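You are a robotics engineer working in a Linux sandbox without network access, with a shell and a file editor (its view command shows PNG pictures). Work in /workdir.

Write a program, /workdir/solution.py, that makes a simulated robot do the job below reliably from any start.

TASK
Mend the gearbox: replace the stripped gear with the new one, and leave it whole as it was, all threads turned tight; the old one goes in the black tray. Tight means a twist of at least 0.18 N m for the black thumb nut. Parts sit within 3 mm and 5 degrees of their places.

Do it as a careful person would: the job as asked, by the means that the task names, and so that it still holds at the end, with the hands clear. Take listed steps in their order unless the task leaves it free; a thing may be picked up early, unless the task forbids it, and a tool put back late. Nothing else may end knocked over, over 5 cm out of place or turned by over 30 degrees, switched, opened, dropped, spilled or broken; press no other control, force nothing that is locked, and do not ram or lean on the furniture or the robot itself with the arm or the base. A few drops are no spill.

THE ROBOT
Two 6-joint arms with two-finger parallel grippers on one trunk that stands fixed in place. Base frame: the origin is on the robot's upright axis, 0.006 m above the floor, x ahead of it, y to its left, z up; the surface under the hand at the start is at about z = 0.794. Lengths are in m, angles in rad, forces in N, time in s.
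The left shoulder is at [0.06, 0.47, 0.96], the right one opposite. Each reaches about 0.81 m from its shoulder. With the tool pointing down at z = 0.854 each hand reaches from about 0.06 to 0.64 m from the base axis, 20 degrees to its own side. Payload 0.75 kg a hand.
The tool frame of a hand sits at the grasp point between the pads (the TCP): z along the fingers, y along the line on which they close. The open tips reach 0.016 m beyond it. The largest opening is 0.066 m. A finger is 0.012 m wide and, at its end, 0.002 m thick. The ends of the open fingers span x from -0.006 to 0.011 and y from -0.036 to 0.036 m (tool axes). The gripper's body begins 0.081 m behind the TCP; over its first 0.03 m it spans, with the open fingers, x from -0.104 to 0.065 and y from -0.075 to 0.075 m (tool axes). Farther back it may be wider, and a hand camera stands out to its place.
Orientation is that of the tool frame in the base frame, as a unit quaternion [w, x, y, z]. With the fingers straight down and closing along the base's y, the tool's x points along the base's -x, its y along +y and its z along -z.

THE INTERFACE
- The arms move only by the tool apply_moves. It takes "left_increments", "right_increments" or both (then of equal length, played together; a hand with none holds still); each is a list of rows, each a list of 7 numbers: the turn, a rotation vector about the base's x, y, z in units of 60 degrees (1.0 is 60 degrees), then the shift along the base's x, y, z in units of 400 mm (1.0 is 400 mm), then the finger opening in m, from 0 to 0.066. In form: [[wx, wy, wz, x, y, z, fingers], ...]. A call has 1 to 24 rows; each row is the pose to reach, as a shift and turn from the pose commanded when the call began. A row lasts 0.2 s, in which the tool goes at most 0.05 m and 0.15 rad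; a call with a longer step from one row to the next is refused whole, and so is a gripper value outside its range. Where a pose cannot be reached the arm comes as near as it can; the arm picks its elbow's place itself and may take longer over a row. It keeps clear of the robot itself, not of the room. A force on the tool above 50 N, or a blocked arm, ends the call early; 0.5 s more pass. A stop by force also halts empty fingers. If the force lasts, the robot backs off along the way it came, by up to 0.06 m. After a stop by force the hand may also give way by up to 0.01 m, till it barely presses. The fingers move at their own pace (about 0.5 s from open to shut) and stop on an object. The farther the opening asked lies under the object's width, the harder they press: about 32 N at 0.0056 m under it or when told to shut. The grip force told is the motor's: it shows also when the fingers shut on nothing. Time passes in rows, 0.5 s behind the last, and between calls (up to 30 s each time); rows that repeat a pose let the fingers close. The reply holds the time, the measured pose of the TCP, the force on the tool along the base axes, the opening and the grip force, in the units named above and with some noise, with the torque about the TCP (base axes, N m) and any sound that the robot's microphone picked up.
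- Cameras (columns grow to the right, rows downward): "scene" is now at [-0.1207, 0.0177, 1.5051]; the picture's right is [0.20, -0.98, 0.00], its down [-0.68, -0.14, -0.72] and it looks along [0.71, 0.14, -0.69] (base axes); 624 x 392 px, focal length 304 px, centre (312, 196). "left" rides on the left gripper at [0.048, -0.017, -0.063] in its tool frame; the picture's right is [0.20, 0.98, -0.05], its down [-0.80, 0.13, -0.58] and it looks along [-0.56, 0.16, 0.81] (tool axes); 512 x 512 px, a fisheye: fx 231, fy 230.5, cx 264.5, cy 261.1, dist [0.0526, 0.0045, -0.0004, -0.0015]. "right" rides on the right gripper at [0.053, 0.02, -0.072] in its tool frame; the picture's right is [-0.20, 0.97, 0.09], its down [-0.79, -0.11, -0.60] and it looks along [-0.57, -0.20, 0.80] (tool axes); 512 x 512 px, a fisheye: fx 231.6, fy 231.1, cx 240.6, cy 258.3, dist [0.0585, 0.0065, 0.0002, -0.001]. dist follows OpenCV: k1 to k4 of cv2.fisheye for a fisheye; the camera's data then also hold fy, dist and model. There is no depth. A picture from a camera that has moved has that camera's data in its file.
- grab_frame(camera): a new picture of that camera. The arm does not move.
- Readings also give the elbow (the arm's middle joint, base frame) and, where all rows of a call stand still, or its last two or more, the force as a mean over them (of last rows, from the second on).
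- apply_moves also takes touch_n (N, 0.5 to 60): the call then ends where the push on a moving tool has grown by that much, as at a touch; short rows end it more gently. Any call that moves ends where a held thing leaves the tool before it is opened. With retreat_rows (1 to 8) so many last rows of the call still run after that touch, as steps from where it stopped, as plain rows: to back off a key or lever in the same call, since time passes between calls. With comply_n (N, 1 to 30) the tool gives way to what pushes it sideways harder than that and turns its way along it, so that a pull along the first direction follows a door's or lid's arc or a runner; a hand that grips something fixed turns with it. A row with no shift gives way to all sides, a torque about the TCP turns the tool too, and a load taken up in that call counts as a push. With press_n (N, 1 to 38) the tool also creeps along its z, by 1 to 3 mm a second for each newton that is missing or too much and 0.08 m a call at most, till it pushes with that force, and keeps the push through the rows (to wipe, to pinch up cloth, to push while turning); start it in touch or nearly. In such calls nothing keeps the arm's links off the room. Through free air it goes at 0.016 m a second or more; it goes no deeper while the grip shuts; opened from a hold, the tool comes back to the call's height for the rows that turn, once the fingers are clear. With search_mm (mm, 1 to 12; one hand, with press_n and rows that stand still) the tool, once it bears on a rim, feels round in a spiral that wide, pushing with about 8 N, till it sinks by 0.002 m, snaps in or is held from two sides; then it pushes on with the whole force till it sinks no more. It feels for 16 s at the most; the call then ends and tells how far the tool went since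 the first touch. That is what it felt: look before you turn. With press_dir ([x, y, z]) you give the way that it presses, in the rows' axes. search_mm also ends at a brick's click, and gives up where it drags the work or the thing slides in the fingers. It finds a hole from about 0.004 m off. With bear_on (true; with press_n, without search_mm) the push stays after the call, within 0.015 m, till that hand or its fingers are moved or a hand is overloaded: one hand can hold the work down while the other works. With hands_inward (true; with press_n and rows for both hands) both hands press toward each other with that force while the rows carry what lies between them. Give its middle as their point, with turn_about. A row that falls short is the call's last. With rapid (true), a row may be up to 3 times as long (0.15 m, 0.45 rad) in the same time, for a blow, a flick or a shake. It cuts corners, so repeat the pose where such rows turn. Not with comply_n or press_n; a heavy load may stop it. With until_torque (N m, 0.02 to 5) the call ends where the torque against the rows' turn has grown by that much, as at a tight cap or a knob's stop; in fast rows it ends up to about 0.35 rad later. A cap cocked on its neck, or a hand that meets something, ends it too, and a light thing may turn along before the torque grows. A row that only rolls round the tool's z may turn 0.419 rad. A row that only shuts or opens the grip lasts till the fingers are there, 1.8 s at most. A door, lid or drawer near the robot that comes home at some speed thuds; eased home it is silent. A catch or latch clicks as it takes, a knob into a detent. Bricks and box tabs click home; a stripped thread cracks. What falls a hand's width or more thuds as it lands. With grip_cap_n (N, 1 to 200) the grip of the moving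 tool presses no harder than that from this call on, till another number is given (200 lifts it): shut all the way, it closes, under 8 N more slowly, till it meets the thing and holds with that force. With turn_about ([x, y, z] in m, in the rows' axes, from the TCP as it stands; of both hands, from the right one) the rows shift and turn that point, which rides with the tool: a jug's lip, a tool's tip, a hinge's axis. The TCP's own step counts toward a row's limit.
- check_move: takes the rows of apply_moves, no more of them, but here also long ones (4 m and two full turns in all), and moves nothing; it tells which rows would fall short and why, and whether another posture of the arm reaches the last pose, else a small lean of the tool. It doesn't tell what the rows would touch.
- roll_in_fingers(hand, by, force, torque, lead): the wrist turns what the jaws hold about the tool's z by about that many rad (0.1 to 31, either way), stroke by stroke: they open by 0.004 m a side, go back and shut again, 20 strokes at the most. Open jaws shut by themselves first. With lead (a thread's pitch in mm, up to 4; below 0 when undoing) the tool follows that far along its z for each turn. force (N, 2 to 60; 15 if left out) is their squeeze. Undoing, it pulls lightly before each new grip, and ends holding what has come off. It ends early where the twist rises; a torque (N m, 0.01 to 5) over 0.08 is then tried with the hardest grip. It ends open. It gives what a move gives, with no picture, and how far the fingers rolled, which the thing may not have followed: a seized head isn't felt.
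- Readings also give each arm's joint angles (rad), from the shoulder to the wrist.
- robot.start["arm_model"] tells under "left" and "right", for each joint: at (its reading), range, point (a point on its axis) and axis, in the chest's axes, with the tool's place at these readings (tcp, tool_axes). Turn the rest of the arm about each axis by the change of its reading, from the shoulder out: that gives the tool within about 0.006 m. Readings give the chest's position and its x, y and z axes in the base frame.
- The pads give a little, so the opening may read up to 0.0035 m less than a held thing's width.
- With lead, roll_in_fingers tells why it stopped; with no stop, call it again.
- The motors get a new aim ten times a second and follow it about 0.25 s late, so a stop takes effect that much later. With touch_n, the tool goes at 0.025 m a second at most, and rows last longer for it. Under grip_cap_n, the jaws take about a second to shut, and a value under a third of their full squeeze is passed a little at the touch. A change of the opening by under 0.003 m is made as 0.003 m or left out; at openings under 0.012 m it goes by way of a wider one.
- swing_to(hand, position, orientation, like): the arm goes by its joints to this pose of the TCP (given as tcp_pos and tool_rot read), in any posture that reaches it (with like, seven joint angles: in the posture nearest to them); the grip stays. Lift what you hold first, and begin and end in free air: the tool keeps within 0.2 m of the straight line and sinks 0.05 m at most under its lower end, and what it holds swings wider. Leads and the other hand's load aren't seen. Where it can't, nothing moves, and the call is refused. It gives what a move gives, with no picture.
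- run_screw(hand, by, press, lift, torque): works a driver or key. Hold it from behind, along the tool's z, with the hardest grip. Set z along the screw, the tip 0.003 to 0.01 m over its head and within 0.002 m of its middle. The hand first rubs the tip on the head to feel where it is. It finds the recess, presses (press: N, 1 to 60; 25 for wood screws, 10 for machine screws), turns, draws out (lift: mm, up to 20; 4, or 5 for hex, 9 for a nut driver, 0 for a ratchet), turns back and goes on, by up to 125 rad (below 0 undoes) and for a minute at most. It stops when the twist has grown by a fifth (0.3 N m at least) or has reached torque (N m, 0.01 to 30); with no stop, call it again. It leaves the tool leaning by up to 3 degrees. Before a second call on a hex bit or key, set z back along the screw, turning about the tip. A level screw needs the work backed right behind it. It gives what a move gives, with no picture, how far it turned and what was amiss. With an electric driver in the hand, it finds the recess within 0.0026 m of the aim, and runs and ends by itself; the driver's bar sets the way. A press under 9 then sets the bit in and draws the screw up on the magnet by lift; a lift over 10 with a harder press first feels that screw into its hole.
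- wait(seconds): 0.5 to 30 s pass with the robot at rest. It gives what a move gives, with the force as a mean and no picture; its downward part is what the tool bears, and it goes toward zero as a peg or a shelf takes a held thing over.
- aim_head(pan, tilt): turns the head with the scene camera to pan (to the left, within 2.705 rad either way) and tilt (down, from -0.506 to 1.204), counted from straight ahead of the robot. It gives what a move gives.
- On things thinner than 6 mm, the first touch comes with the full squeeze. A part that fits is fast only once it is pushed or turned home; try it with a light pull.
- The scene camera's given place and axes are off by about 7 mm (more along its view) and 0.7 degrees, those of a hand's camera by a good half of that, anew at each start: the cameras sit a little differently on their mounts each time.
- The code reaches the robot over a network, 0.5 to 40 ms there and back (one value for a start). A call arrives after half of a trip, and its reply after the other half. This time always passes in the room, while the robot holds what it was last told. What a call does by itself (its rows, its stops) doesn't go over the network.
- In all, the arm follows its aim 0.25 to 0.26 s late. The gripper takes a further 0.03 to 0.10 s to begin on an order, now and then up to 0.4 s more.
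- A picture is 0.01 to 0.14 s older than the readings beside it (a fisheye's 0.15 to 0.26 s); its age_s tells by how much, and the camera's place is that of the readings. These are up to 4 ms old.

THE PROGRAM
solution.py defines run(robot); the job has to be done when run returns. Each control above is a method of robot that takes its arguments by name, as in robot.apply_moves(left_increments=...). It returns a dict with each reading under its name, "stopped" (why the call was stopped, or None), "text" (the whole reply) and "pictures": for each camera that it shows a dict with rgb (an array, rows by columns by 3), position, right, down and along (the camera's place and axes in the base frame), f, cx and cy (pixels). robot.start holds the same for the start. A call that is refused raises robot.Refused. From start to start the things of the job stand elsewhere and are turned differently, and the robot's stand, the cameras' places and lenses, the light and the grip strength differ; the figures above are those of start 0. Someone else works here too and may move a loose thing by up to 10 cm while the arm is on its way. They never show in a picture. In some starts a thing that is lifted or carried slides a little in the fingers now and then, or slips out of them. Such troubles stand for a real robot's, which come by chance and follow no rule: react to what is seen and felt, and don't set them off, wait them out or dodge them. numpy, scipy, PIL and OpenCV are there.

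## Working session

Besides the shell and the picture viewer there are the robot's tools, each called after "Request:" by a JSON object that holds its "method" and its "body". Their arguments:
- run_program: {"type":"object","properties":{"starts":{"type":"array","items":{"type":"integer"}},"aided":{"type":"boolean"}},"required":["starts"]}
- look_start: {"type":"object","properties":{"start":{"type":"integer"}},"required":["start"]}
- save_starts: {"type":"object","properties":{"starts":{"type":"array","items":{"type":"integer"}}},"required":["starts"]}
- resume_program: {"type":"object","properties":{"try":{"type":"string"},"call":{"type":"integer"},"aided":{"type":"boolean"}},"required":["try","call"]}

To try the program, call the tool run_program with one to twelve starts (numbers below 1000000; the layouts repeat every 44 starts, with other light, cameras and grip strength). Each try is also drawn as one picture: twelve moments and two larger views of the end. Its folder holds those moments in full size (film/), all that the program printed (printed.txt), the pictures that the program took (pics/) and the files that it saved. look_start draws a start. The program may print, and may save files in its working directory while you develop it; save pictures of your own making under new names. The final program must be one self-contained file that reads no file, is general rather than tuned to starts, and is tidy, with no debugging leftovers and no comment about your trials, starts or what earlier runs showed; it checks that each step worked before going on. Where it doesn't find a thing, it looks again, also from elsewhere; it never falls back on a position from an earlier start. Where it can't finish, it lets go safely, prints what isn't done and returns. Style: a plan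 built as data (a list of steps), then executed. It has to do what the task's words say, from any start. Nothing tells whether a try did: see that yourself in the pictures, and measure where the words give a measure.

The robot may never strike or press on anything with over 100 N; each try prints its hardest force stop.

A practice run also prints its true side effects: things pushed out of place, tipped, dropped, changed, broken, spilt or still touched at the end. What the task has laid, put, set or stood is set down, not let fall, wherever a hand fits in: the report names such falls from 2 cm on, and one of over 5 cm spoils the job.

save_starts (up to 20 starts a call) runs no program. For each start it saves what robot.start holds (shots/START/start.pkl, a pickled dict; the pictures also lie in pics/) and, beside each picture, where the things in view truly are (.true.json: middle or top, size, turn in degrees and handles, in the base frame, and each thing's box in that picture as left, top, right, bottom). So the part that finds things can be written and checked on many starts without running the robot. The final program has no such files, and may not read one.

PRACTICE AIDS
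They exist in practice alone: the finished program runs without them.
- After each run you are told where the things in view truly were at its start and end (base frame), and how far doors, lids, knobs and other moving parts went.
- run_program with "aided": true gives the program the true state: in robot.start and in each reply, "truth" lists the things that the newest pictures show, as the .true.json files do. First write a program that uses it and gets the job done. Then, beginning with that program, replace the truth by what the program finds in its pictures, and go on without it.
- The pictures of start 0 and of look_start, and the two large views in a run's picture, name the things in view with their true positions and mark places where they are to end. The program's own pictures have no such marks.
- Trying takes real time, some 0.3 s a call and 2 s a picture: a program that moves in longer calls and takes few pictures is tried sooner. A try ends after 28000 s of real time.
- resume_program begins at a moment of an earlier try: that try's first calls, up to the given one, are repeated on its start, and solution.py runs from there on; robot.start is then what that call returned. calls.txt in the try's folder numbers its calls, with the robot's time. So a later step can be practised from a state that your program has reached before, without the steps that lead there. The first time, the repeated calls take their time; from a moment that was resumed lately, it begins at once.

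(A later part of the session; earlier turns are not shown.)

```bash
cd /workdir && wc -l src/*.py && cat src/a_geom.py src/b_view.py
```

```text
   97 src/a_geom.py
   44 src/b_view.py
  243 src/c_fit.py
   51 src/d_models.py
  284 src/e_arm.py
  280 src/f_world.py
   56 src/g_bench.py
  176 src/h_plan.py
  189 src/i_job.py
  478 src/j_skills.py
   56 src/z_plan.py
 1954 total
from collections import namedtuple
from contextlib import suppress

import cv2
import numpy as np
from scipy import ndimage
from scipy.linalg import block_diag
from scipy.spatial import ConvexHull
from scipy.spatial.transform import Rotation

MM = 0.001
UP = np.array([0.0, 0.0, 1.0])
EDGE_NOISE = 0.7  # pixels


class Failure(Exception):
    """A step cannot be done."""


class Mishap(Exception):
    """Something went wrong that another attempt may put right."""


# ---------------------------------------------------------------- geometry

def rot(vector):
    return cv2.Rodrigues(np.asarray(vector, float))[0]


def rotvec(matrix):
    return Rotation.from_matrix(matrix).as_rotvec()


def frame(rotation=None, origin=(0, 0, 0)):
    pose = np.eye(4)
    if rotation is not None:
        pose[:3, :3] = rotation
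    pose[:3, 3] = origin
    return pose


def level(origin, yaw=0.0):
    """An upright frame."""
    return frame(rot(UP * yaw), origin)


def inv(pose):
    return frame(pose[:3, :3].T, -pose[:3, :3].T @ pose[:3, 3])


def apply(pose, points):
    return np.asarray(points, float) @ pose[:3, :3].T + pose[:3, 3]


def shifted(pose, shift):
    return frame(pose[:3, :3], pose[:3, 3] + shift)


def nudge(six):
    """The motion given by a shift and a rotation vector."""
    return frame(rot(six[3:6]), six[:3])


def gap(goal, pose):
    """Shift and turn, in outer axes, that take pose to goal."""
    return np.r_[goal[:3, 3] - pose[:3, 3], rotvec(goal[:3, :3] @ pose[:3, :3].T)]


def moved(pose, six):
    return frame(rot(six[3:]) @ pose[:3, :3], pose[:3, 3] + six[:3])


def sized(pose, size):
    """A pose within a model, for that model at the given size."""
    return frame(pose[:3, :3], pose[:3, 3] * size)


def yaw_of(pose):
    return np.arctan2(pose[1, 0], pose[0, 0])


def tilt_of(pose):
    return np.arccos(np.clip(abs(pose[2, 2]), 0, 1))


def wrap(angle):
    return (angle + np.pi) % (2 * np.pi) - np.pi


def norm(vectors):
    return np.linalg.norm(vectors, axis=-1)


def unit(vectors):
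    return vectors / np.maximum(norm(vectors), 1e-12)[..., None]


# ---------------------------------------------------------------- pictures

class View:
    """A picture with its lens model and the camera's pose as the robot reads it."""

    def __init__(self, picture):
        self.rgb = cv2.GaussianBlur(picture["rgb"].astype(np.float32), (0, 0), 0.6)
        axes = np.column_stack([picture["right"], picture["down"], picture["along"]])
        self.pose = frame(Rotation.from_matrix(axes).as_matrix(), picture["position"])
        self.focal = np.array([picture["f"], picture.get("fy", picture["f"])])
        self.centre = np.array([picture["cx"], picture["cy"]]) - 0.5
        self.fisheye = picture.get("model") == "fisheye"
        self.dist = np.r_[np.asarray(picture["dist"])[::-1], 1.0] if self.fisheye else None

    def project(self, points):
        """Pixels of points given in the camera's axes."""
        if not self.fisheye:
            return points[..., :2] / np.maximum(points[..., 2:], 1e-6) * self.focal + self.centre
        side = np.maximum(np.hypot(points[..., 0], points[..., 1]), 1e-12)
        angle = np.minimum(np.arctan2(side, points[..., 2]), 1.6)
        bent = angle * np.polyval(self.dist, angle ** 2)
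        return points[..., :2] * (bent / side)[..., None] * self.focal + self.centre

    def rays(self, pixels):
        """Unit rays, in the camera's axes, through pixels."""
        flat = (np.asarray(pixels, float) - self.centre) / self.focal
        bent = np.maximum(norm(flat), 1e-12)
        angle = np.arctan(bent)
        for _ in range(8 if self.fisheye else 0):
            angle = bent / np.polyval(self.dist, np.minimum(angle, 1.4) ** 2)
        return np.concatenate([flat * (np.sin(angle) / bent)[..., None], np.cos(angle)[..., None]], -1)

    def shows(self, pixels, margin=6):
        size = np.array(self.rgb.shape[1::-1])
        inside = np.all((pixels > margin) & (pixels < size - 1 - margin), -1)
        return inside & (norm(pixels - self.centre) < 245 - margin) if self.fisheye else inside

    def sample(self, pixels, image=None):
        """Colours at a two-dimensional array of pixels."""
        image = self.rgb if image is None else image
        return cv2.remap(image, pixels.astype(np.float32), None, cv2.INTER_LINEAR,
                         borderMode=cv2.BORDER_REPLICATE)
```

```bash
cd /workdir && cat src/c_fit.py src/d_models.py
```

```text
FAINT = ("dark", "toothed", "ivory")  # paints whose edges can be told from others only nearby


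def strength(paint, rgb):
    """How strongly colours show a paint: above 0 on it, and about 1 less beside it."""
    r, g, b = np.moveaxis(np.log(rgb + 12.0), -1, 0)
    if paint == "red":
        return 1.6 * (r - g) - 0.65
    if paint == "orange":
        return 0.9 * (r - g) + 0.6 * (r - b) - 0.7
    if paint == "green":
        return 2.5 * (g - np.maximum(r, b)) - 0.25
    if paint == "blue":
        return 2.5 * (b - np.maximum(r, g)) - 0.35
    if paint == "grey":
        return 0.75 - 3 * np.hypot(r - g, b - g)
    light = 2 * np.minimum(b, r) - r if paint == "white" else (r + g + b) / 3
    if paint == "charcoal":
        light = light + 1.5 * np.ptp([r, g, b], axis=0)
    light = light - np.percentile(light, 70)
    return light * {"white": 1, "ivory": 1, "toothed": 1.7}.get(paint, -1)


class Solid:
    """A convex piece of a model. With a paint its outline is matched; without, it only hides."""

    def __init__(self, corners, paint=None, hides=True):
        corners = np.asarray(corners, float) * MM
        hull = ConvexHull(corners)
        self.paint, self.hides, self.middle = paint, hides, corners.mean(0)
        self.radius = norm(corners - self.middle).max()
        self.planes = np.unique(hull.equations.round(8) + 0.0, axis=0)
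        pairs = [(i, j, np.delete(hull.simplices[i], k))
                 for i, row in enumerate(hull.neighbors) for k, j in enumerate(row)
                 if i < j and hull.equations[i, :3] @ hull.equations[j, :3] < 0.9999]
        self.faces = hull.equations[[(i, j) for i, j, _ in pairs]]
        self.ends = corners[[ends for _, _, ends in pairs]]

    def outline(self, eye):
        """Points and directions along the outline as seen from eye."""
        facing = self.faces @ np.r_[eye, 1.0] > 0
        ends = self.ends[facing[:, 0] != facing[:, 1]]
        spans = ends[:, 1] - ends[:, 0]
        counts = np.maximum(np.round(norm(spans) / (0.017 * norm(eye - self.middle))), 1).astype(int)
        edge = np.repeat(np.arange(len(ends)), counts)
        part = (np.arange(len(edge)) - (np.cumsum(counts) - counts)[edge] + 0.5) / counts[edge]
        return ends[edge, 0] + part[:, None] * spans[edge], unit(spans)[edge]

    def blocks(self, eye, points, beyond=1.0):
        """Which sight lines from eye to the points, stretched by the factor beyond, meet this solid."""
        rays = points - eye
        near = norm(np.cross(unit(rays), self.middle - eye)) < self.radius
        slope = rays[near] @ self.planes[:, :3].T
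        cut = -(self.planes @ np.r_[eye, 1.0]) / np.where(abs(slope) < 1e-12, 1e-12, slope)
        enter = np.where(slope < 0, cut, 0).max(1, initial=0)
        leave = np.where(slope >= 0, cut, beyond).min(1, initial=beyond)
        near[near] = leave - enter > 1e-3
        return near


def box(x0, x1, y0, y1, z0, z1, paint=None):
    return Solid([(x, y, z) for x in (x0, x1) for y in (y0, y1) for z in (z0, z1)], paint)


def disc(x, y, radius, z0, z1, paint=None, hides=True):
    count = int(np.clip(3 * radius, 12, 44))
    radius *= 2 / (1 + np.cos(np.pi / count))
    return Solid([(x + radius * np.cos(a), y + radius * np.sin(a), z)
                  for a in np.arange(count) * 2 * np.pi / count for z in (z0, z1)], paint, hides)


def scaled(pose, size):
    return pose @ np.diag([size, size, size, 1.0])


def hidden(things, points, paint=None):
    """Which points (camera axes) lie behind the things, or with a paint: in line with that paint."""
    mask = np.zeros(len(points), bool)
    for solids, pose in things:
        back = np.linalg.inv(pose)
        local = apply(back, points)
        for solid in solids:
            if solid.hides and paint in (None, solid.paint):
                mask |= solid.blocks(back[:3, 3], local, 1.0 if paint is None else 3.0)
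    return mask


def match_outline(view, things, index, reach):
    """Pairs the visible outline points of one thing with the picture's edges within reach pixels.

    Returns the model points, the edge pixels, the outward normals, the edges' clearness and their weights.
    """
    solids, pose = things[index]
    eye = np.linalg.inv(pose)[:3, 3]
    found = [(np.zeros((0, 3)), np.zeros((0, 2)), np.zeros((0, 2)), np.zeros(0), np.zeros(0))]
    for paint, body in sorted({(s.paint, s.hides) for s in solids if s.paint}):
        if paint in FAINT and reach > 8:
            continue
        lines = [(*s.outline(eye), s.middle) for s in solids if (s.paint, s.hides) == (paint, body)]
        points = np.vstack([line[0] for line in lines])
        seen = apply(pose, points)
        along = np.vstack([line[1] for line in lines]) @ pose[:3, :3].T
        outward = np.vstack([line[0] - line[2] for line in lines]) @ pose[:3, :3].T
        across = unit(np.cross(along, seen))
        across *= (np.sign((across * outward).sum(1)) * norm(seen) / view.focal[0])[:, None]
        keep = view.shows(view.project(seen)) & ~hidden(things, 0.995 * seen + 0.3 * across)
        if body:
            others = things[:index] + things[index + 1:]
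            keep &= ~hidden(things, seen + 2.5 * across, paint)
            keep &= ~hidden(others, 0.97 * seen + 2.5 * across) & ~hidden(others, 0.97 * seen - 2.5 * across)
        if not keep.any():
            continue
        points, seen, along, across = points[keep], seen[keep], along[keep], across[keep]
        pixels = view.project(seen)
        tangent = unit(view.project(seen + 1e-4 * along) - pixels)
        normal = tangent[:, ::-1] * [1, -1]
        normal *= np.sign((normal * (view.project(seen + across) - pixels)).sum(1))[:, None]
        offset, clear = find_edges(view, pixels, normal, tangent, paint, reach)
        weight = np.full(len(points), 4 if paint == "hole" else 1)
        found.append((points, pixels + offset[:, None] * normal, normal, clear, weight))
    return [np.concatenate(column) for column in zip(*found)]


def find_edges(view, pixels, normal, tangent, paint, reach):
    """Where the paint ends along each normal, in pixels, and how clear that edge is."""
    steps = np.arange(-reach - 4.0, reach + 4.01, 0.5)
    line = pixels[:, None] + steps[None, :, None] * normal[:, None]
    along, merge = (3, np.min) if paint == "toothed" else (1, np.mean)
    colours = merge([view.sample(line + side * tangent[:, None]) for side in range(-along, along + 1)], 0)
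    value = np.log(colours + 12.0) if paint == "ivory" else strength(paint, colours)
    drop = np.roll(value, 3, 1) - np.roll(value, -3, 1)
    if paint == "ivory":  # it may be lighter or darker than what is behind it
        drop = norm(drop) * (np.roll(strength("grey", colours), 8, 1) > -0.7)
    change = np.roll(colours, 1, 1) - np.roll(colours, -1, 1)
    score = np.minimum(drop, 0.5 + 0.3 * drop) * (1 - 0.5 * (steps / (reach + 0.5)) ** 2)
    best = np.where(abs(steps) <= reach, score, -9).argmax(1)
    rows = np.arange(len(pixels))
    slope = (change * unit(colours[rows, best - 4] - colours[rows, best + 4])[:, None]).sum(2)
    offset = steps[best]
    for _ in range(3):
        mass = np.maximum(slope[:, 1:-1], 0) ** 2 * np.exp(-0.5 * ((steps[1:-1] - offset[:, None]) / 1.2) ** 2)
        offset = (mass @ steps[1:-1] + 1e-9 * offset) / (mass.sum(1) + 1e-9)
    return offset, np.clip((drop[rows, best] - 0.08) / 0.25, 0, 1)


class Fit:
    """Finds the numbers x for which the models of scene(x) lie on the edges in their pictures.

    scene(x) gives (view, things, count) for each picture: things are (solids, pose in the camera's
    axes), and the first count of them are matched. spread is how far x is expected to be from zero.
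    """

    def __init__(self, scene, spread, reaches=(10, 6, 3, 2), start=None):
        spread = np.asarray(spread, float)
        self.scene, self.x = scene, np.zeros(len(spread)) if start is None else np.array(start, float)
        for reach in reaches:
            self.matches = [[match_outline(view, things, i, reach) for i in range(count)]
                            for view, things, count in scene(self.x)]
            clear, weight = np.hstack([match[3:] for row in self.matches for match in row])
            misses = self.misses(self.x)
            slopes = np.column_stack([(self.misses(self.x + 1e-3 * step) - misses) / 1e-3
                                      for step in np.diag(spread)])
            step = np.zeros(len(spread))
            for soft in (reach, 0.5 * reach, 0.3 * reach, 0.25 * reach, 0.25 * reach):
                trust = clear * weight / (1 + ((misses + slopes @ step) / soft) ** 2) / EDGE_NOISE ** 2
                normal = slopes.T @ (slopes * trust[:, None]) + np.eye(len(spread))
                step = -np.linalg.solve(normal, slopes.T @ (trust * misses) + self.x / spread)
            self.x = self.x + step * spread
        self.covariance = np.linalg.inv(normal) * np.outer(spread, spread)
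        good = (abs(self.misses(self.x)) < 1.2) & (clear > 0.2)
        self.count, self.share = len(good), weight[good].sum() / max(weight.sum(), 20)

    def misses(self, x):
        return np.concatenate([((view.project(apply(pose, points)) - edges) * normals).sum(1)
                               for (view, things, _), row in zip(self.scene(x), self.matches)
                               for (_, pose), (points, edges, normals, *_) in zip(things, row)])



def top_view(view, camera, centre, half, cell):
    """Points of a level grid round centre, the colours that the picture has there, and which it shows."""
    steps = np.arange(-round(half / cell), round(half / cell) + 1) * cell
    points = centre + np.stack(np.meshgrid(steps, steps, 0.0, indexing="ij"), -1)[:, :, 0]
    pixels = view.project(apply(inv(camera), points))
    return points, view.sample(pixels), view.shows(pixels)


def outside(points, half):
    """How far points lie outside an oblong, or outside a circle if its halves are equal."""
    if half[0] == half[1]:
        return norm(points[..., :2]) - half[0]
    over = abs(points[..., :2]) - half
    return norm(np.maximum(over, 0)) + np.minimum(over.max(-1), 0)


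def rim(half):
    """Points round an oblong, or round a circle if its halves are equal."""
    points = np.array([(x, y, 0) for x in np.linspace(-1, 1, 7) for y in (-1, 0, 1) if y or abs(x) == 1])
    return unit(points) * half[0] if half[0] == half[1] else points * np.r_[half, 0]


def likely_poses(view, camera, patches, centre, radius, size=1.0, screens=(), least=0.3):
    """Upright poses round centre, best first, at which a thing's patches of paint stand out.

    A patch is (paint, middle, halves), in mm. The screens are things that block the view.
    """
    span = max(np.hypot(*middle[:2]) + np.hypot(*halves) for _, middle, halves in patches) * size
    cell = np.clip(span / 20, 1, 4)
    steps = np.arange(-round(1.4 * span / cell), round(1.4 * span / cell) + 1) * cell / size
    window = np.stack(np.meshgrid(steps, steps, 0.0, indexing="ij"), -1)[:, :, 0]
    yaws = np.arange(1 if all(halves[0] == halves[1] for *_, halves in patches) else 48) * np.pi / 24
    scores, layers = 0, []
    for paint, middle, halves in patches:
        points, rgb, seen = top_view(view, camera, centre + UP * middle[2] * MM * size, radius + span * MM, cell * MM)
        seen[seen] = ~hidden(screens, apply(inv(camera), points[seen]))
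        if not seen.any():
            return []
        value = np.full(seen.shape, np.nan, np.float32)
        value[seen] = np.clip(strength(paint, rgb[seen]), {"white": -0.5, "ivory": -0.5, "hole": -2}.get(paint, 0), 1.2)
        wall = 10 * (paint == "charcoal")  # a tray's wall shows beside it
        distances = [outside(window @ rot(UP * yaw) - middle, halves) for yaw in yaws]
        masks = [(d < 0, (d > wall) & (d < wall + min(12, 1.2 * min(halves)))) for d in distances]
        contrast = [cv2.filter2D(np.nan_to_num(value), -1, inner / inner.sum() - ring / ring.sum())
                    for inner, ring in masks]
        if paint == "hole":
            ring = (masks[0][1] & (distances[0] > 1)).astype(np.uint8)
            contrast = [4 * (np.nan_to_num(value, nan=-2) - cv2.dilate(np.nan_to_num(value, nan=2), ring))]
        scores = scores + np.sqrt(np.maximum(contrast, 0)) * (norm((points - centre)[..., :2]) < radius)
        layers.append((np.pad(value, len(steps) // 2, constant_values=np.nan), masks))
    ranked = []
    for _ in range(10):
        turn, row, column = np.unravel_index(scores.argmax(), scores.shape)
        merit = scores.max()
        for value, masks in layers:
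            inner, ring = (value[row:row + len(steps), column:column + len(steps)][mask] for mask in masks[turn])
            if min(np.isfinite(inner).mean(), np.isfinite(ring).mean()) > 0.4:
                merit += np.sqrt(max(np.nanpercentile(inner, 30) - np.nanpercentile(ring, 75), 0))
        ranked.append((merit, level((*points[row, column, :2], centre[2]), yaws[turn])))
        scores[:, norm(points - points[row, column]) < 0.7 * span * MM] = 0
    note("merits", np.array([100 * merit for merit, _ in ranked[:4]]))
    return [pose for merit, pose in sorted(ranked, key=lambda pair: -pair[0]) if merit > least]


# ---------------------------------------------------------------- models (mm)

def finger(side, paint):
    """One finger, in tool axes, with its pad at y = 0."""
    blade = [(8.7, 0, 16), (-1, 0, 16), (8.7, 2.15, 16), (-1, 2, 16),
             (17.9, 21.6, -29.2), (21, 1.5, -29.2), (-17.2, 4.4, -29.2), (-15, 20, -29.2)]
    knuckle = [(x, y, z) for x, z in ((-17, -29), (18, -29), (27, -37), (30, -44), (26, -66), (-30, -66))
               for y in (4.5, 25)]
    flip = np.array([1, side, 1])
    return [Solid(blade * flip, paint), Solid(knuckle * flip)]


FINGERS = {side: finger(side, "black") for side in (1, -1)}


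def fingers(mount, opening):
    """Both fingers as things in the axes of the hand's camera."""
    return [(FINGERS[side], inv(mount) @ frame(None, (0, side * opening / 2, 0))) for side in (1, -1)]


def mark(radius, z, paint):
    """A round face or bore, which hides nothing."""
    return disc(0, 0, radius, z - 0.01, z, paint, False)


def gear(pinion, paint):
    """A wheel under a pinion."""
    return [disc(0, 0, 20.4, 0, 6, paint), disc(0, 0, pinion + 0.4, 6, 18, paint), mark(19.6, 6, "toothed"),
            mark(pinion - 0.4, 18, "toothed"), mark(2.05, 18, "hole"), mark(2.05, 0, "hole")]


def tray(height, paint):
    return [box(-48.2, 48.2, -48.2, 48.2, 0, height, paint)]


STUDS = [(-64, -19), (60, 19)]
SHAFTS = [(-38, 6), (-10, 6), (18, 6)]
BODY = [box(-89.5, 89.5, -41.5, 41.5, 9.29, 9.3, "grey"), box(-76.2, 76.2, -29.1, 29.1, 10.8, 13, "dark"),
        disc(66, -24, 4, 13, 47, "dark"), disc(-68, 23, 4, 13, 47, "dark"),
        box(-73, -55, -5, 17, 13, 45), box(41, 71, -17.3, -1.2, 13, 35),
        box(41, 71, -17.3, -15.3, 35, 39), box(41, 71, -3.2, -1.2, 35, 39),
        disc(-38, 6, 20.3, 14, 20, "blue"), disc(-38, 6, 8.3, 20, 32, "blue"),
        *[disc(x, y, 7, 13, 47, "dark") for x, y in STUDS], *[disc(x, y, 2.6, 47, 59) for x, y in STUDS],
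        *[disc(x, y, 3.3, 13, 47.5) for x, y in SHAFTS[1:]]]
COVER = [box(-76, -34, -29, 29, 2.2, 5, "red"), box(13.6, 76, -29, 29, 2.2, 5, "red"),
         box(-34, 13.6, -29, -15.8, 2.2, 5, "red"), box(-34, 13.6, 15.8, 29, 2.2, 5, "red")]
NUT = [disc(0, 0, 12.5, 4.7, 14, "black"), disc(0, 0, 7, 0, 4.7, "black"), mark(3.1, 14, "black"), mark(3.1, 0, "black")]
ROD = [box(-46.3, 40, -5, 5, 0, 10.7, "orange"), box(40, 46.3, -5, 5, 0, 10.7, "black")]
BLACK_TRAY, WHITE_TRAY = tray(23, "charcoal"), tray(10, "white")
```

```bash
cd /workdir && cat src/e_arm.py src/g_bench.py
```

```text
# ---------------------------------------------------------------- arms

JOINTS = [0, 1, 3, 4, 5, 6]
STIFFNESS = np.array([80.0, 80.0, 80.0, 10.0, 10.0, 10.0])  # N m per rad
JUMP = np.array([2.0, 7.0, 7.0, 7.0, 7.0, 7.0]) * 1e-3  # how far a joint slips once it breaks loose, rad
SAG = np.array([0.0, -18.0, 0.0, 0.0, -16.0, 0.0]) * 1e-3  # lag that bears the arm's weight, rad
PRESSING = 2.8  # N m at the shoulder: more than friction gives, so the hand bears on something
SQUEEZE = 60  # a limit above the grip's full force, under which the jaws shut slowly
ELBOW_LEAST = 0.35
ROLL_MOST = 2.98
LEAN_FIRST = np.array([1, 1, 1, 0.02, 0.02, 0.02])
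REST = np.array([0.3, -0.65, 1.75, 0.0, 1.8, 0.0])  # folded up beside the shoulder
WIDE = 0.066
DOWN = np.diag([-1.0, 1.0, -1.0])


def pointing_down(position, yaw):
    """A tool pose with the fingers down and the camera looking along yaw."""
    return frame(rot(UP * yaw) @ DOWN, position)


Shot = namedtuple("Shot", "view angles opening")


class Arm:
    """One arm: its kinematics, its friction and what is known about its true pose."""

    def __init__(self, robot, side, unknowns):
        self.robot, self.side = robot, side
        self.offset, self.bend, self.play = unknowns.reshape(3, 6)  # kept up to date by World
        model, chest = robot.start["arm_model"][side], np.array(robot.start["chest position"])
        self.axes = unit(np.array(model["axis"])[JOINTS])
        self.pivots = np.array(model["point"])[JOINTS] + chest
        self.zero = np.array(model["at"])[JOINTS]
        self.tool = frame(Rotation.from_matrix(np.array(model["tool_axes"]).T).as_matrix(), model["tcp"] + chest)
        self.shoulder = self.pivots[1]
        self.link_length = norm(self.pivots[2] - self.shoulder)  # of the upper arm and of the forearm
        self.hand_length = norm(self.tool[:3, 3] - self.pivots[4])
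        self.undoing = -np.sign(self.axes[5] @ self.tool[:3, 2])  # the way the last joint undoes a nut
        self.band = np.array([2.5, 22.0, 9.0, 4.0, 4.0, 4.0]) * 1e-3  # lag that friction causes, rad
        self.jaws, self.resting, self.flicked = WIDE, False, np.zeros(6, bool)
        self.take(robot.start)
        self.sag = SAG
        self.aim = self.solve(pointing_down(self.pose[:3, 3], 0), self.angles) - self.sag
        self.first = Shot(View(robot.start["pictures"][side]), self.angles, self.opening)
        self.bracket = self.told = inv(self.pose) @ self.first.view.pose

    def forward(self, angles):
        """The tool's pose and the Jacobian at these joint angles."""
        pose, axes, pivots = np.eye(4), [], []
        for axis, pivot, angle in zip(self.axes, self.pivots, angles - self.zero):
            axes.append(pose[:3, :3] @ axis)
            pivots.append(apply(pose, pivot))
            turn = rot(axis * angle)
            pose = pose @ frame(turn, pivot - turn @ pivot)
        pose = pose @ self.tool
        return pose, np.hstack([np.cross(axes, pose[:3, 3] - pivots), axes]).T

    def solve(self, goal, angles):
        """Joint angles near the given ones that reach goal, or come near it with the elbow still bent."""
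        for _ in range(30):
            pose, jacobian = self.forward(angles + self.offset)
            miss = gap(goal, moved(pose, self.play))
            if norm(miss) < 1e-5:
                break
            step = np.linalg.solve(jacobian.T @ jacobian + 1e-5 * np.eye(6), jacobian.T @ miss)
            if angles[2] + step[2] < ELBOW_LEAST:
                step[2] = ELBOW_LEAST - angles[2]
                rest = np.arange(6) != 2
                step[rest] = np.linalg.lstsq(jacobian[:, rest] * LEAN_FIRST[:, None],
                                             (miss - jacobian[:, 2] * step[2]) * LEAN_FIRST, rcond=None)[0]
            angles = angles + step * min(1.0, 0.4 / max(abs(step).max(), 1e-9))
            if norm(step) < 1e-5:
                break
        return angles

    def take(self, reply):
        """Takes in the readings of a reply."""
        self.reply = reply
        position = np.array(reply[self.side + "_tcp_pos"])
        angles = np.array(reply[self.side + "_joint angles"])[JOINTS]
        pose, jacobian = self.forward(angles)
        self.angles = angles + np.linalg.pinv(jacobian[:3]) @ (position - pose[:3, 3])
        self.jacobian = jacobian
        self.opening = reply[self.side + "_opening"]
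        wrench = np.r_[reply[self.side + "_contact_force"], reply[self.side + "_moment"]]
        self.twist, self.strain = wrench[5], wrench @ jacobian[:, 1] * np.sign(jacobian[2, 1])

    def pose_at(self, angles):
        """The best knowledge of the tool's true pose at these readings."""
        return moved(self.forward(angles + self.offset)[0], self.play)

    @property
    def pose(self):
        return self.pose_at(self.angles)

    @property
    def mount(self):
        """The camera's true pose in the tool's axes."""
        return nudge(self.bend) @ self.bracket

    @property
    def lag(self):
        return self.aim - self.angles

    def follow(self, path, retreat=True, **options):
        """Commands a list of joint angles, in as many rows and calls as that takes. Blocked, it backs off."""
        rows = [self.aim]
        for angles in path:
            change = angles - rows[-1]
            six = self.forward(rows[-1] + change / 2)[1] @ change
            count = int(max(norm(six[:3]) / 0.044, norm(six[3:]) / (0.135 if change[:5].any() else 0.4))) + 1
            rows += list(np.linspace(rows[-1], angles, count + 1)[1:])
        self.aim, self.flicked = rows[-1], np.zeros(6, bool)
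        poses = [self.forward(row + self.sag)[0] for row in rows]
        for first in range(0, len(rows) - 1, 24):
            steps = [gap(pose, poses[first]) for pose in poses[first + 1:first + 25]]
            steps = [np.r_[step[3:] / np.radians(60), step[:3] / 0.4, self.jaws].tolist() for step in steps]
            self.take(self.robot.apply_moves(**{self.side + "_increments": steps}, **options))
            why = self.reply["stopped"] or "out of reach" in self.reply["text"] and "a place is out of reach"
            if why:
                self.aim = self.angles - self.sag
                if retreat and "left the tool" not in why:
                    self.follow(rows[norm(rows - self.angles).argmin()::-1][:4], retreat=False)
                raise Mishap(why)

    def relax(self, lag=None):
        """In free air, a lag beyond friction, or beyond the given one, counts as sag."""
        excess = self.lag - (np.clip(self.lag, -self.band, self.band) if lag is None else lag)
        self.aim, self.sag = self.aim - excess, self.sag + excess

    def go(self, *goals, pace=0.03):
        """Moves through free air along straight lines, leading each joint by its friction."""
        angles, lag, path = self.angles, self.lag, []
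        for goal in goals:
            end = self.solve(goal, angles)
            roll = np.clip(wrap(end[5]), -ROLL_MOST, ROLL_MOST)
            origin = self.pose_at(angles)
            six = gap(self.pose_at(np.r_[end[:5], angles[5]]), origin)
            count = int(max(norm(six[:3]) / pace, norm(six[3:]) / 0.12)) + 1
            straight = angles
            for k, turned in enumerate(np.linspace(angles[5], roll, count + 1)[1:], 1):
                straight = self.solve(moved(origin, six * k / count), straight)
                ahead = np.r_[straight[:5], turned]
                lag = np.clip(lag + 4 * (ahead - angles) * self.band / JUMP, -self.band, self.band)
                angles = ahead
                path.append(angles + lag)
        self.follow(path)
        note("go", self.lag * 1000, round(self.angles[5], 2), self.strain)
        if self.strain < PRESSING:
            self.relax()

    def swing(self, *postures):
        """Moves through free air joint by joint."""
        self.play[:] = 0
        self.follow(postures)
        self.relax()

    def rest(self):
        """Folds the arm and swings it out of the way."""
        if not self.resting:
            self.swing(np.r_[self.angles[0], REST[1:5], self.angles[5]], REST)
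            self.resting = True

    def unfold(self, goal):
        """Swings the resting arm towards goal and unfolds it to there."""
        if self.resting:
            way = goal[:3, 3] - self.shoulder
            waist = self.axes[0, 2] * np.arctan2(way[1], way[0])
            end = self.solve(goal, np.array([waist, 0.7, 1.0, 0.0, 1.4, 0.0]))
            end[5] = np.clip(wrap(end[5]), -ROLL_MOST, ROLL_MOST)
            self.swing(np.r_[waist, REST[1:5], end[5]], end)
            self.resting = False

    def roll(self, angle):
        """Turns the last joint alone to this angle."""
        self.follow([np.r_[self.aim[:5], angle]])

    def push(self, force):
        """Bears down with about this many newtons beyond friction; below zero it pulls up."""
        aim = self.aim.copy()
        aim[1] = self.angles[1] + np.sign(force) * self.band[1] - force * self.jacobian[2, 1] / STIFFNESS[1]
        self.follow([aim] * 2)

    def land(self, lowest, firmness=1.0):
        """Sinks till something bears the hand (True) or the tool is down at the height lowest (False)."""
        force = 1.2
        while self.pose[2, 3] > lowest:
            height = self.pose[2, 3]
            self.push(force)
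            note("land", (self.pose[2, 3] - height) * 1000, self.lag * 1000, self.strain)
            still = height - self.pose[2, 3] < 0.8 * MM
            if self.strain > PRESSING * (firmness + 0.4 * (not still)) or force > 6:
                return True
            force = force + 0.9 if still else 1.2
        return False

    def wiggle(self, width, twist=0.0):
        """Circles the wrist, wider and then narrower again, so that a held part finds its way."""
        phases = np.arange(1, 24)
        sizes = np.sin(np.pi * phases / 23) ** 0.6
        self.follow([self.aim + size * np.array([0, 0, 0, width * np.cos(1.1 * phase), width * np.sin(1.1 * phase),
                                                 twist * np.sin(1.9 * phase)]) for phase, size in zip(phases, sizes)])

    def upright(self, position):
        """The pose at position with the fingers straight down and the wrist turned as it is."""
        return pointing_down(position, yaw_of(self.pose) + np.pi)

    def trim(self, goal, tolerance, point=(0, 0, 0), length=0.0, landing=False):
        """Brings a point of the tool over its goal with the wrist alone, which has the least friction.

        The tolerance also holds this length away from the point. With landing, it allows for the arc of land.
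        """
        for _ in range(12):
            lever = self.pose[:3, :3] @ point
            slopes = self.jacobian[:3] + np.cross(self.jacobian[3:].T, lever).T
            miss = apply(goal, point) - apply(self.pose, point)
            if landing:
                miss -= slopes[:, 1] * miss[2] / slopes[2, 1]
            miss[2], slopes[2] = length * gap(goal, self.pose)[5], max(length, MM) * self.jacobian[5]
            note("trim", miss * 1000, self.lag * 1000)
            if norm(miss) < tolerance:
                return True
            need = np.r_[0, 0, 0, np.linalg.solve(slopes[:, 3:], miss)]
            active = abs(need) * norm(slopes.T) > 0.55 * tolerance
            self.relax(np.where(active & self.flicked, 0.6 * need, self.lag))
            end = self.angles + np.where(active, need, self.lag)
            if not self.flicked.any():
                end[1] = self.angles[1]  # a strained shoulder would creep while the wrist shakes
            away = end - active * 0.025
            self.follow([away, away, end, end])
            self.relax(self.lag * [0.5, 1, 0.5, 1, 1, 1])
            self.flicked = active
        return False

    def reach(self, goal, tolerance=0.6 * MM, height=1.2 * MM, **trim):
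        """Moves to goal and corrects what friction leaves; False if something is in the way."""
        sags, places = [], []
        for _ in range(6):
            sags.append(self.sag)
            self.go(goal, pace=0.012)
            miss = gap(goal, self.pose)
            note("reach", miss * 1000, self.lag * 1000)
            if abs(miss[2]) < height and norm(miss[:2]) < 2.5 * MM:
                break
            places.append(miss[:3])
            stuck = len(places) > 2 and np.ptp(norm(np.array(places[-3:]))) < 0.1 * norm(miss[:3]) > 0.3 * MM
            if stuck or self.strain > 1.5 * PRESSING and miss[2] < -height:
                self.ease(sags[-3 if stuck else -1])
                note("blocked")
                return False
        self.trim(goal, tolerance, **trim)
        return True

    def ease(self, sag):
        """Stops pressing: what was counted as sag since it had this value was an obstacle."""
        self.relax(self.lag + self.sag - sag)
        self.follow([self.angles] * 2)

    def grip(self, opening, force=SQUEEZE, pressing=False):
        """Works the jaws; unless it is to keep pressing, with the arm unstrained, so that the hand stays put."""
        if opening and not self.jaws:
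            self.follow([self.angles] * 2)
        self.jaws = opening
        self.follow([self.aim if pressing else self.angles] * 4, grip_cap_n=force)
        for _ in range(3):
            if abs(self.opening - opening) > 2 * MM and self.reply[self.side + "_grip_force"] < 5:
                self.take(self.robot.wait(seconds=0.5))

    def snap(self):
        """A picture of the hand's camera with the readings that go with it, taken at rest."""
        self.take(self.robot.wait(seconds=0.5))
        return Shot(View(self.robot.grab_frame(camera=self.side)["pictures"][self.side]), self.angles, self.opening)

    def calibrate(self, shots):
        """Finds where the camera truly sits from the fingers' outlines."""
        fit = Fit(lambda x: [(shot.view, fingers(moved(self.told, x), shot.opening), 2) for shot in shots],
                  [4 * MM] * 3 + [0.002] * 3, (45, 30, 16, 8, 4, 2, 2))
        note("calibrate", self.side, fit.x * 1000, fit.share)
        if fit.share < 0.5:
            raise Failure(f"the {self.side} camera does not show the fingers")
        self.bracket = moved(self.told, fit.x)


class Bench:
    """A map of the bench from an overview: where its bare top is, and where something may stand."""

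    CELL, HALF = 4 * MM, 0.6
    BULKY, TALL = 0.06, 0.27  # the half width from which a thing may be tall, and how tall

    def __init__(self, view, world):
        camera = view.pose
        self.eye = camera[:3, 3]
        self.points, rgb, seen = top_view(view, camera, world.box[:3, 3], self.HALF, self.CELL)
        things = [(BODY, world.box)] + [(part.solids, world.pose(part)) for part in world.parts + world.trays
                                        if part.local is not None]
        things = [(solids, scaled(inv(camera) @ pose, world.size)) for solids, pose in things]
        known = hidden(things, apply(inv(camera), self.points.reshape(-1, 3))).reshape(seen.shape)
        known = ndimage.binary_dilation(known, iterations=3)
        r, g, b = np.moveaxis(np.log(cv2.medianBlur(rgb, 3) + 12.0), -1, 0)
        tone = np.dstack([1.5 * (r - g), g - b, 0.3 * g])
        tone -= np.median(tone[ndimage.binary_dilation(known, iterations=6) & ~known], 0)
        even = norm(ndimage.morphological_gradient(cv2.GaussianBlur(tone, (0, 0), 0.8), (3, 3, 1))) < 0.05
        glare = seen & ~known & even & (tone[..., 2] > 0.02)
        bare = ndimage.binary_opening(seen & ~known & (norm(tone) < 0.18), iterations=2)
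        bare |= ndimage.binary_propagation(bare & glare, mask=ndimage.binary_opening(glare, iterations=2))
        mat = tone[..., 0] < min(0.55 * np.percentile(tone[seen, 0], 8), -0.4)
        mat = seen & ~known & ndimage.binary_closing(mat, iterations=2)
        bare |= known & (ndimage.distance_transform_edt(~bare) < ndimage.distance_transform_edt(~mat))
        bare = ndimage.binary_opening(ndimage.binary_closing(bare, iterations=2), iterations=3)
        regions = ndimage.label(bare)[0]
        bare = regions == np.bincount(regions[known & bare], minlength=2)[1:].argmax() + 1
        clutter = ndimage.binary_opening(~(bare | mat | known), iterations=3)
        bare = ndimage.binary_fill_holes(bare) & ~clutter
        bare &= np.roll(bare, 4, 0)  # the front face looks like the top
        self.from_clutter, self.from_edge = self.depth(~clutter), self.depth(bare)
        self.from_bulk = self.depth(self.from_clutter > -self.BULKY) - self.BULKY

    def shift(self, by):
        self.eye, self.points = self.eye + by, self.points + by

    def depth(self, mask):
        return (ndimage.distance_transform_edt(mask) - ndimage.distance_transform_edt(~mask)) * self.CELL

    def lookup(self, grid, points):
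        cells = np.clip(np.rint((points - self.points[0, 0]) / self.CELL).astype(int), 0, len(grid) - 1)
        return grid[cells[..., 0], cells[..., 1]]

    def inside(self, points):
        """How far points lie within the bare top."""
        return self.lookup(self.from_edge, points)

    def room(self, points, high=False):
        """How far points are from unknown things: those leave the top hidden both below and behind."""
        rays, grid = points - self.eye, self.from_bulk if high else self.from_clutter
        behind = self.eye + rays * (self.points[0, 0, 2] - self.eye[2]) / rays[..., 2:]
        above = points[..., 2] - self.points[0, 0, 2] - self.TALL
        return np.max([self.lookup(grid, points), self.lookup(grid, behind), above], 0)
```

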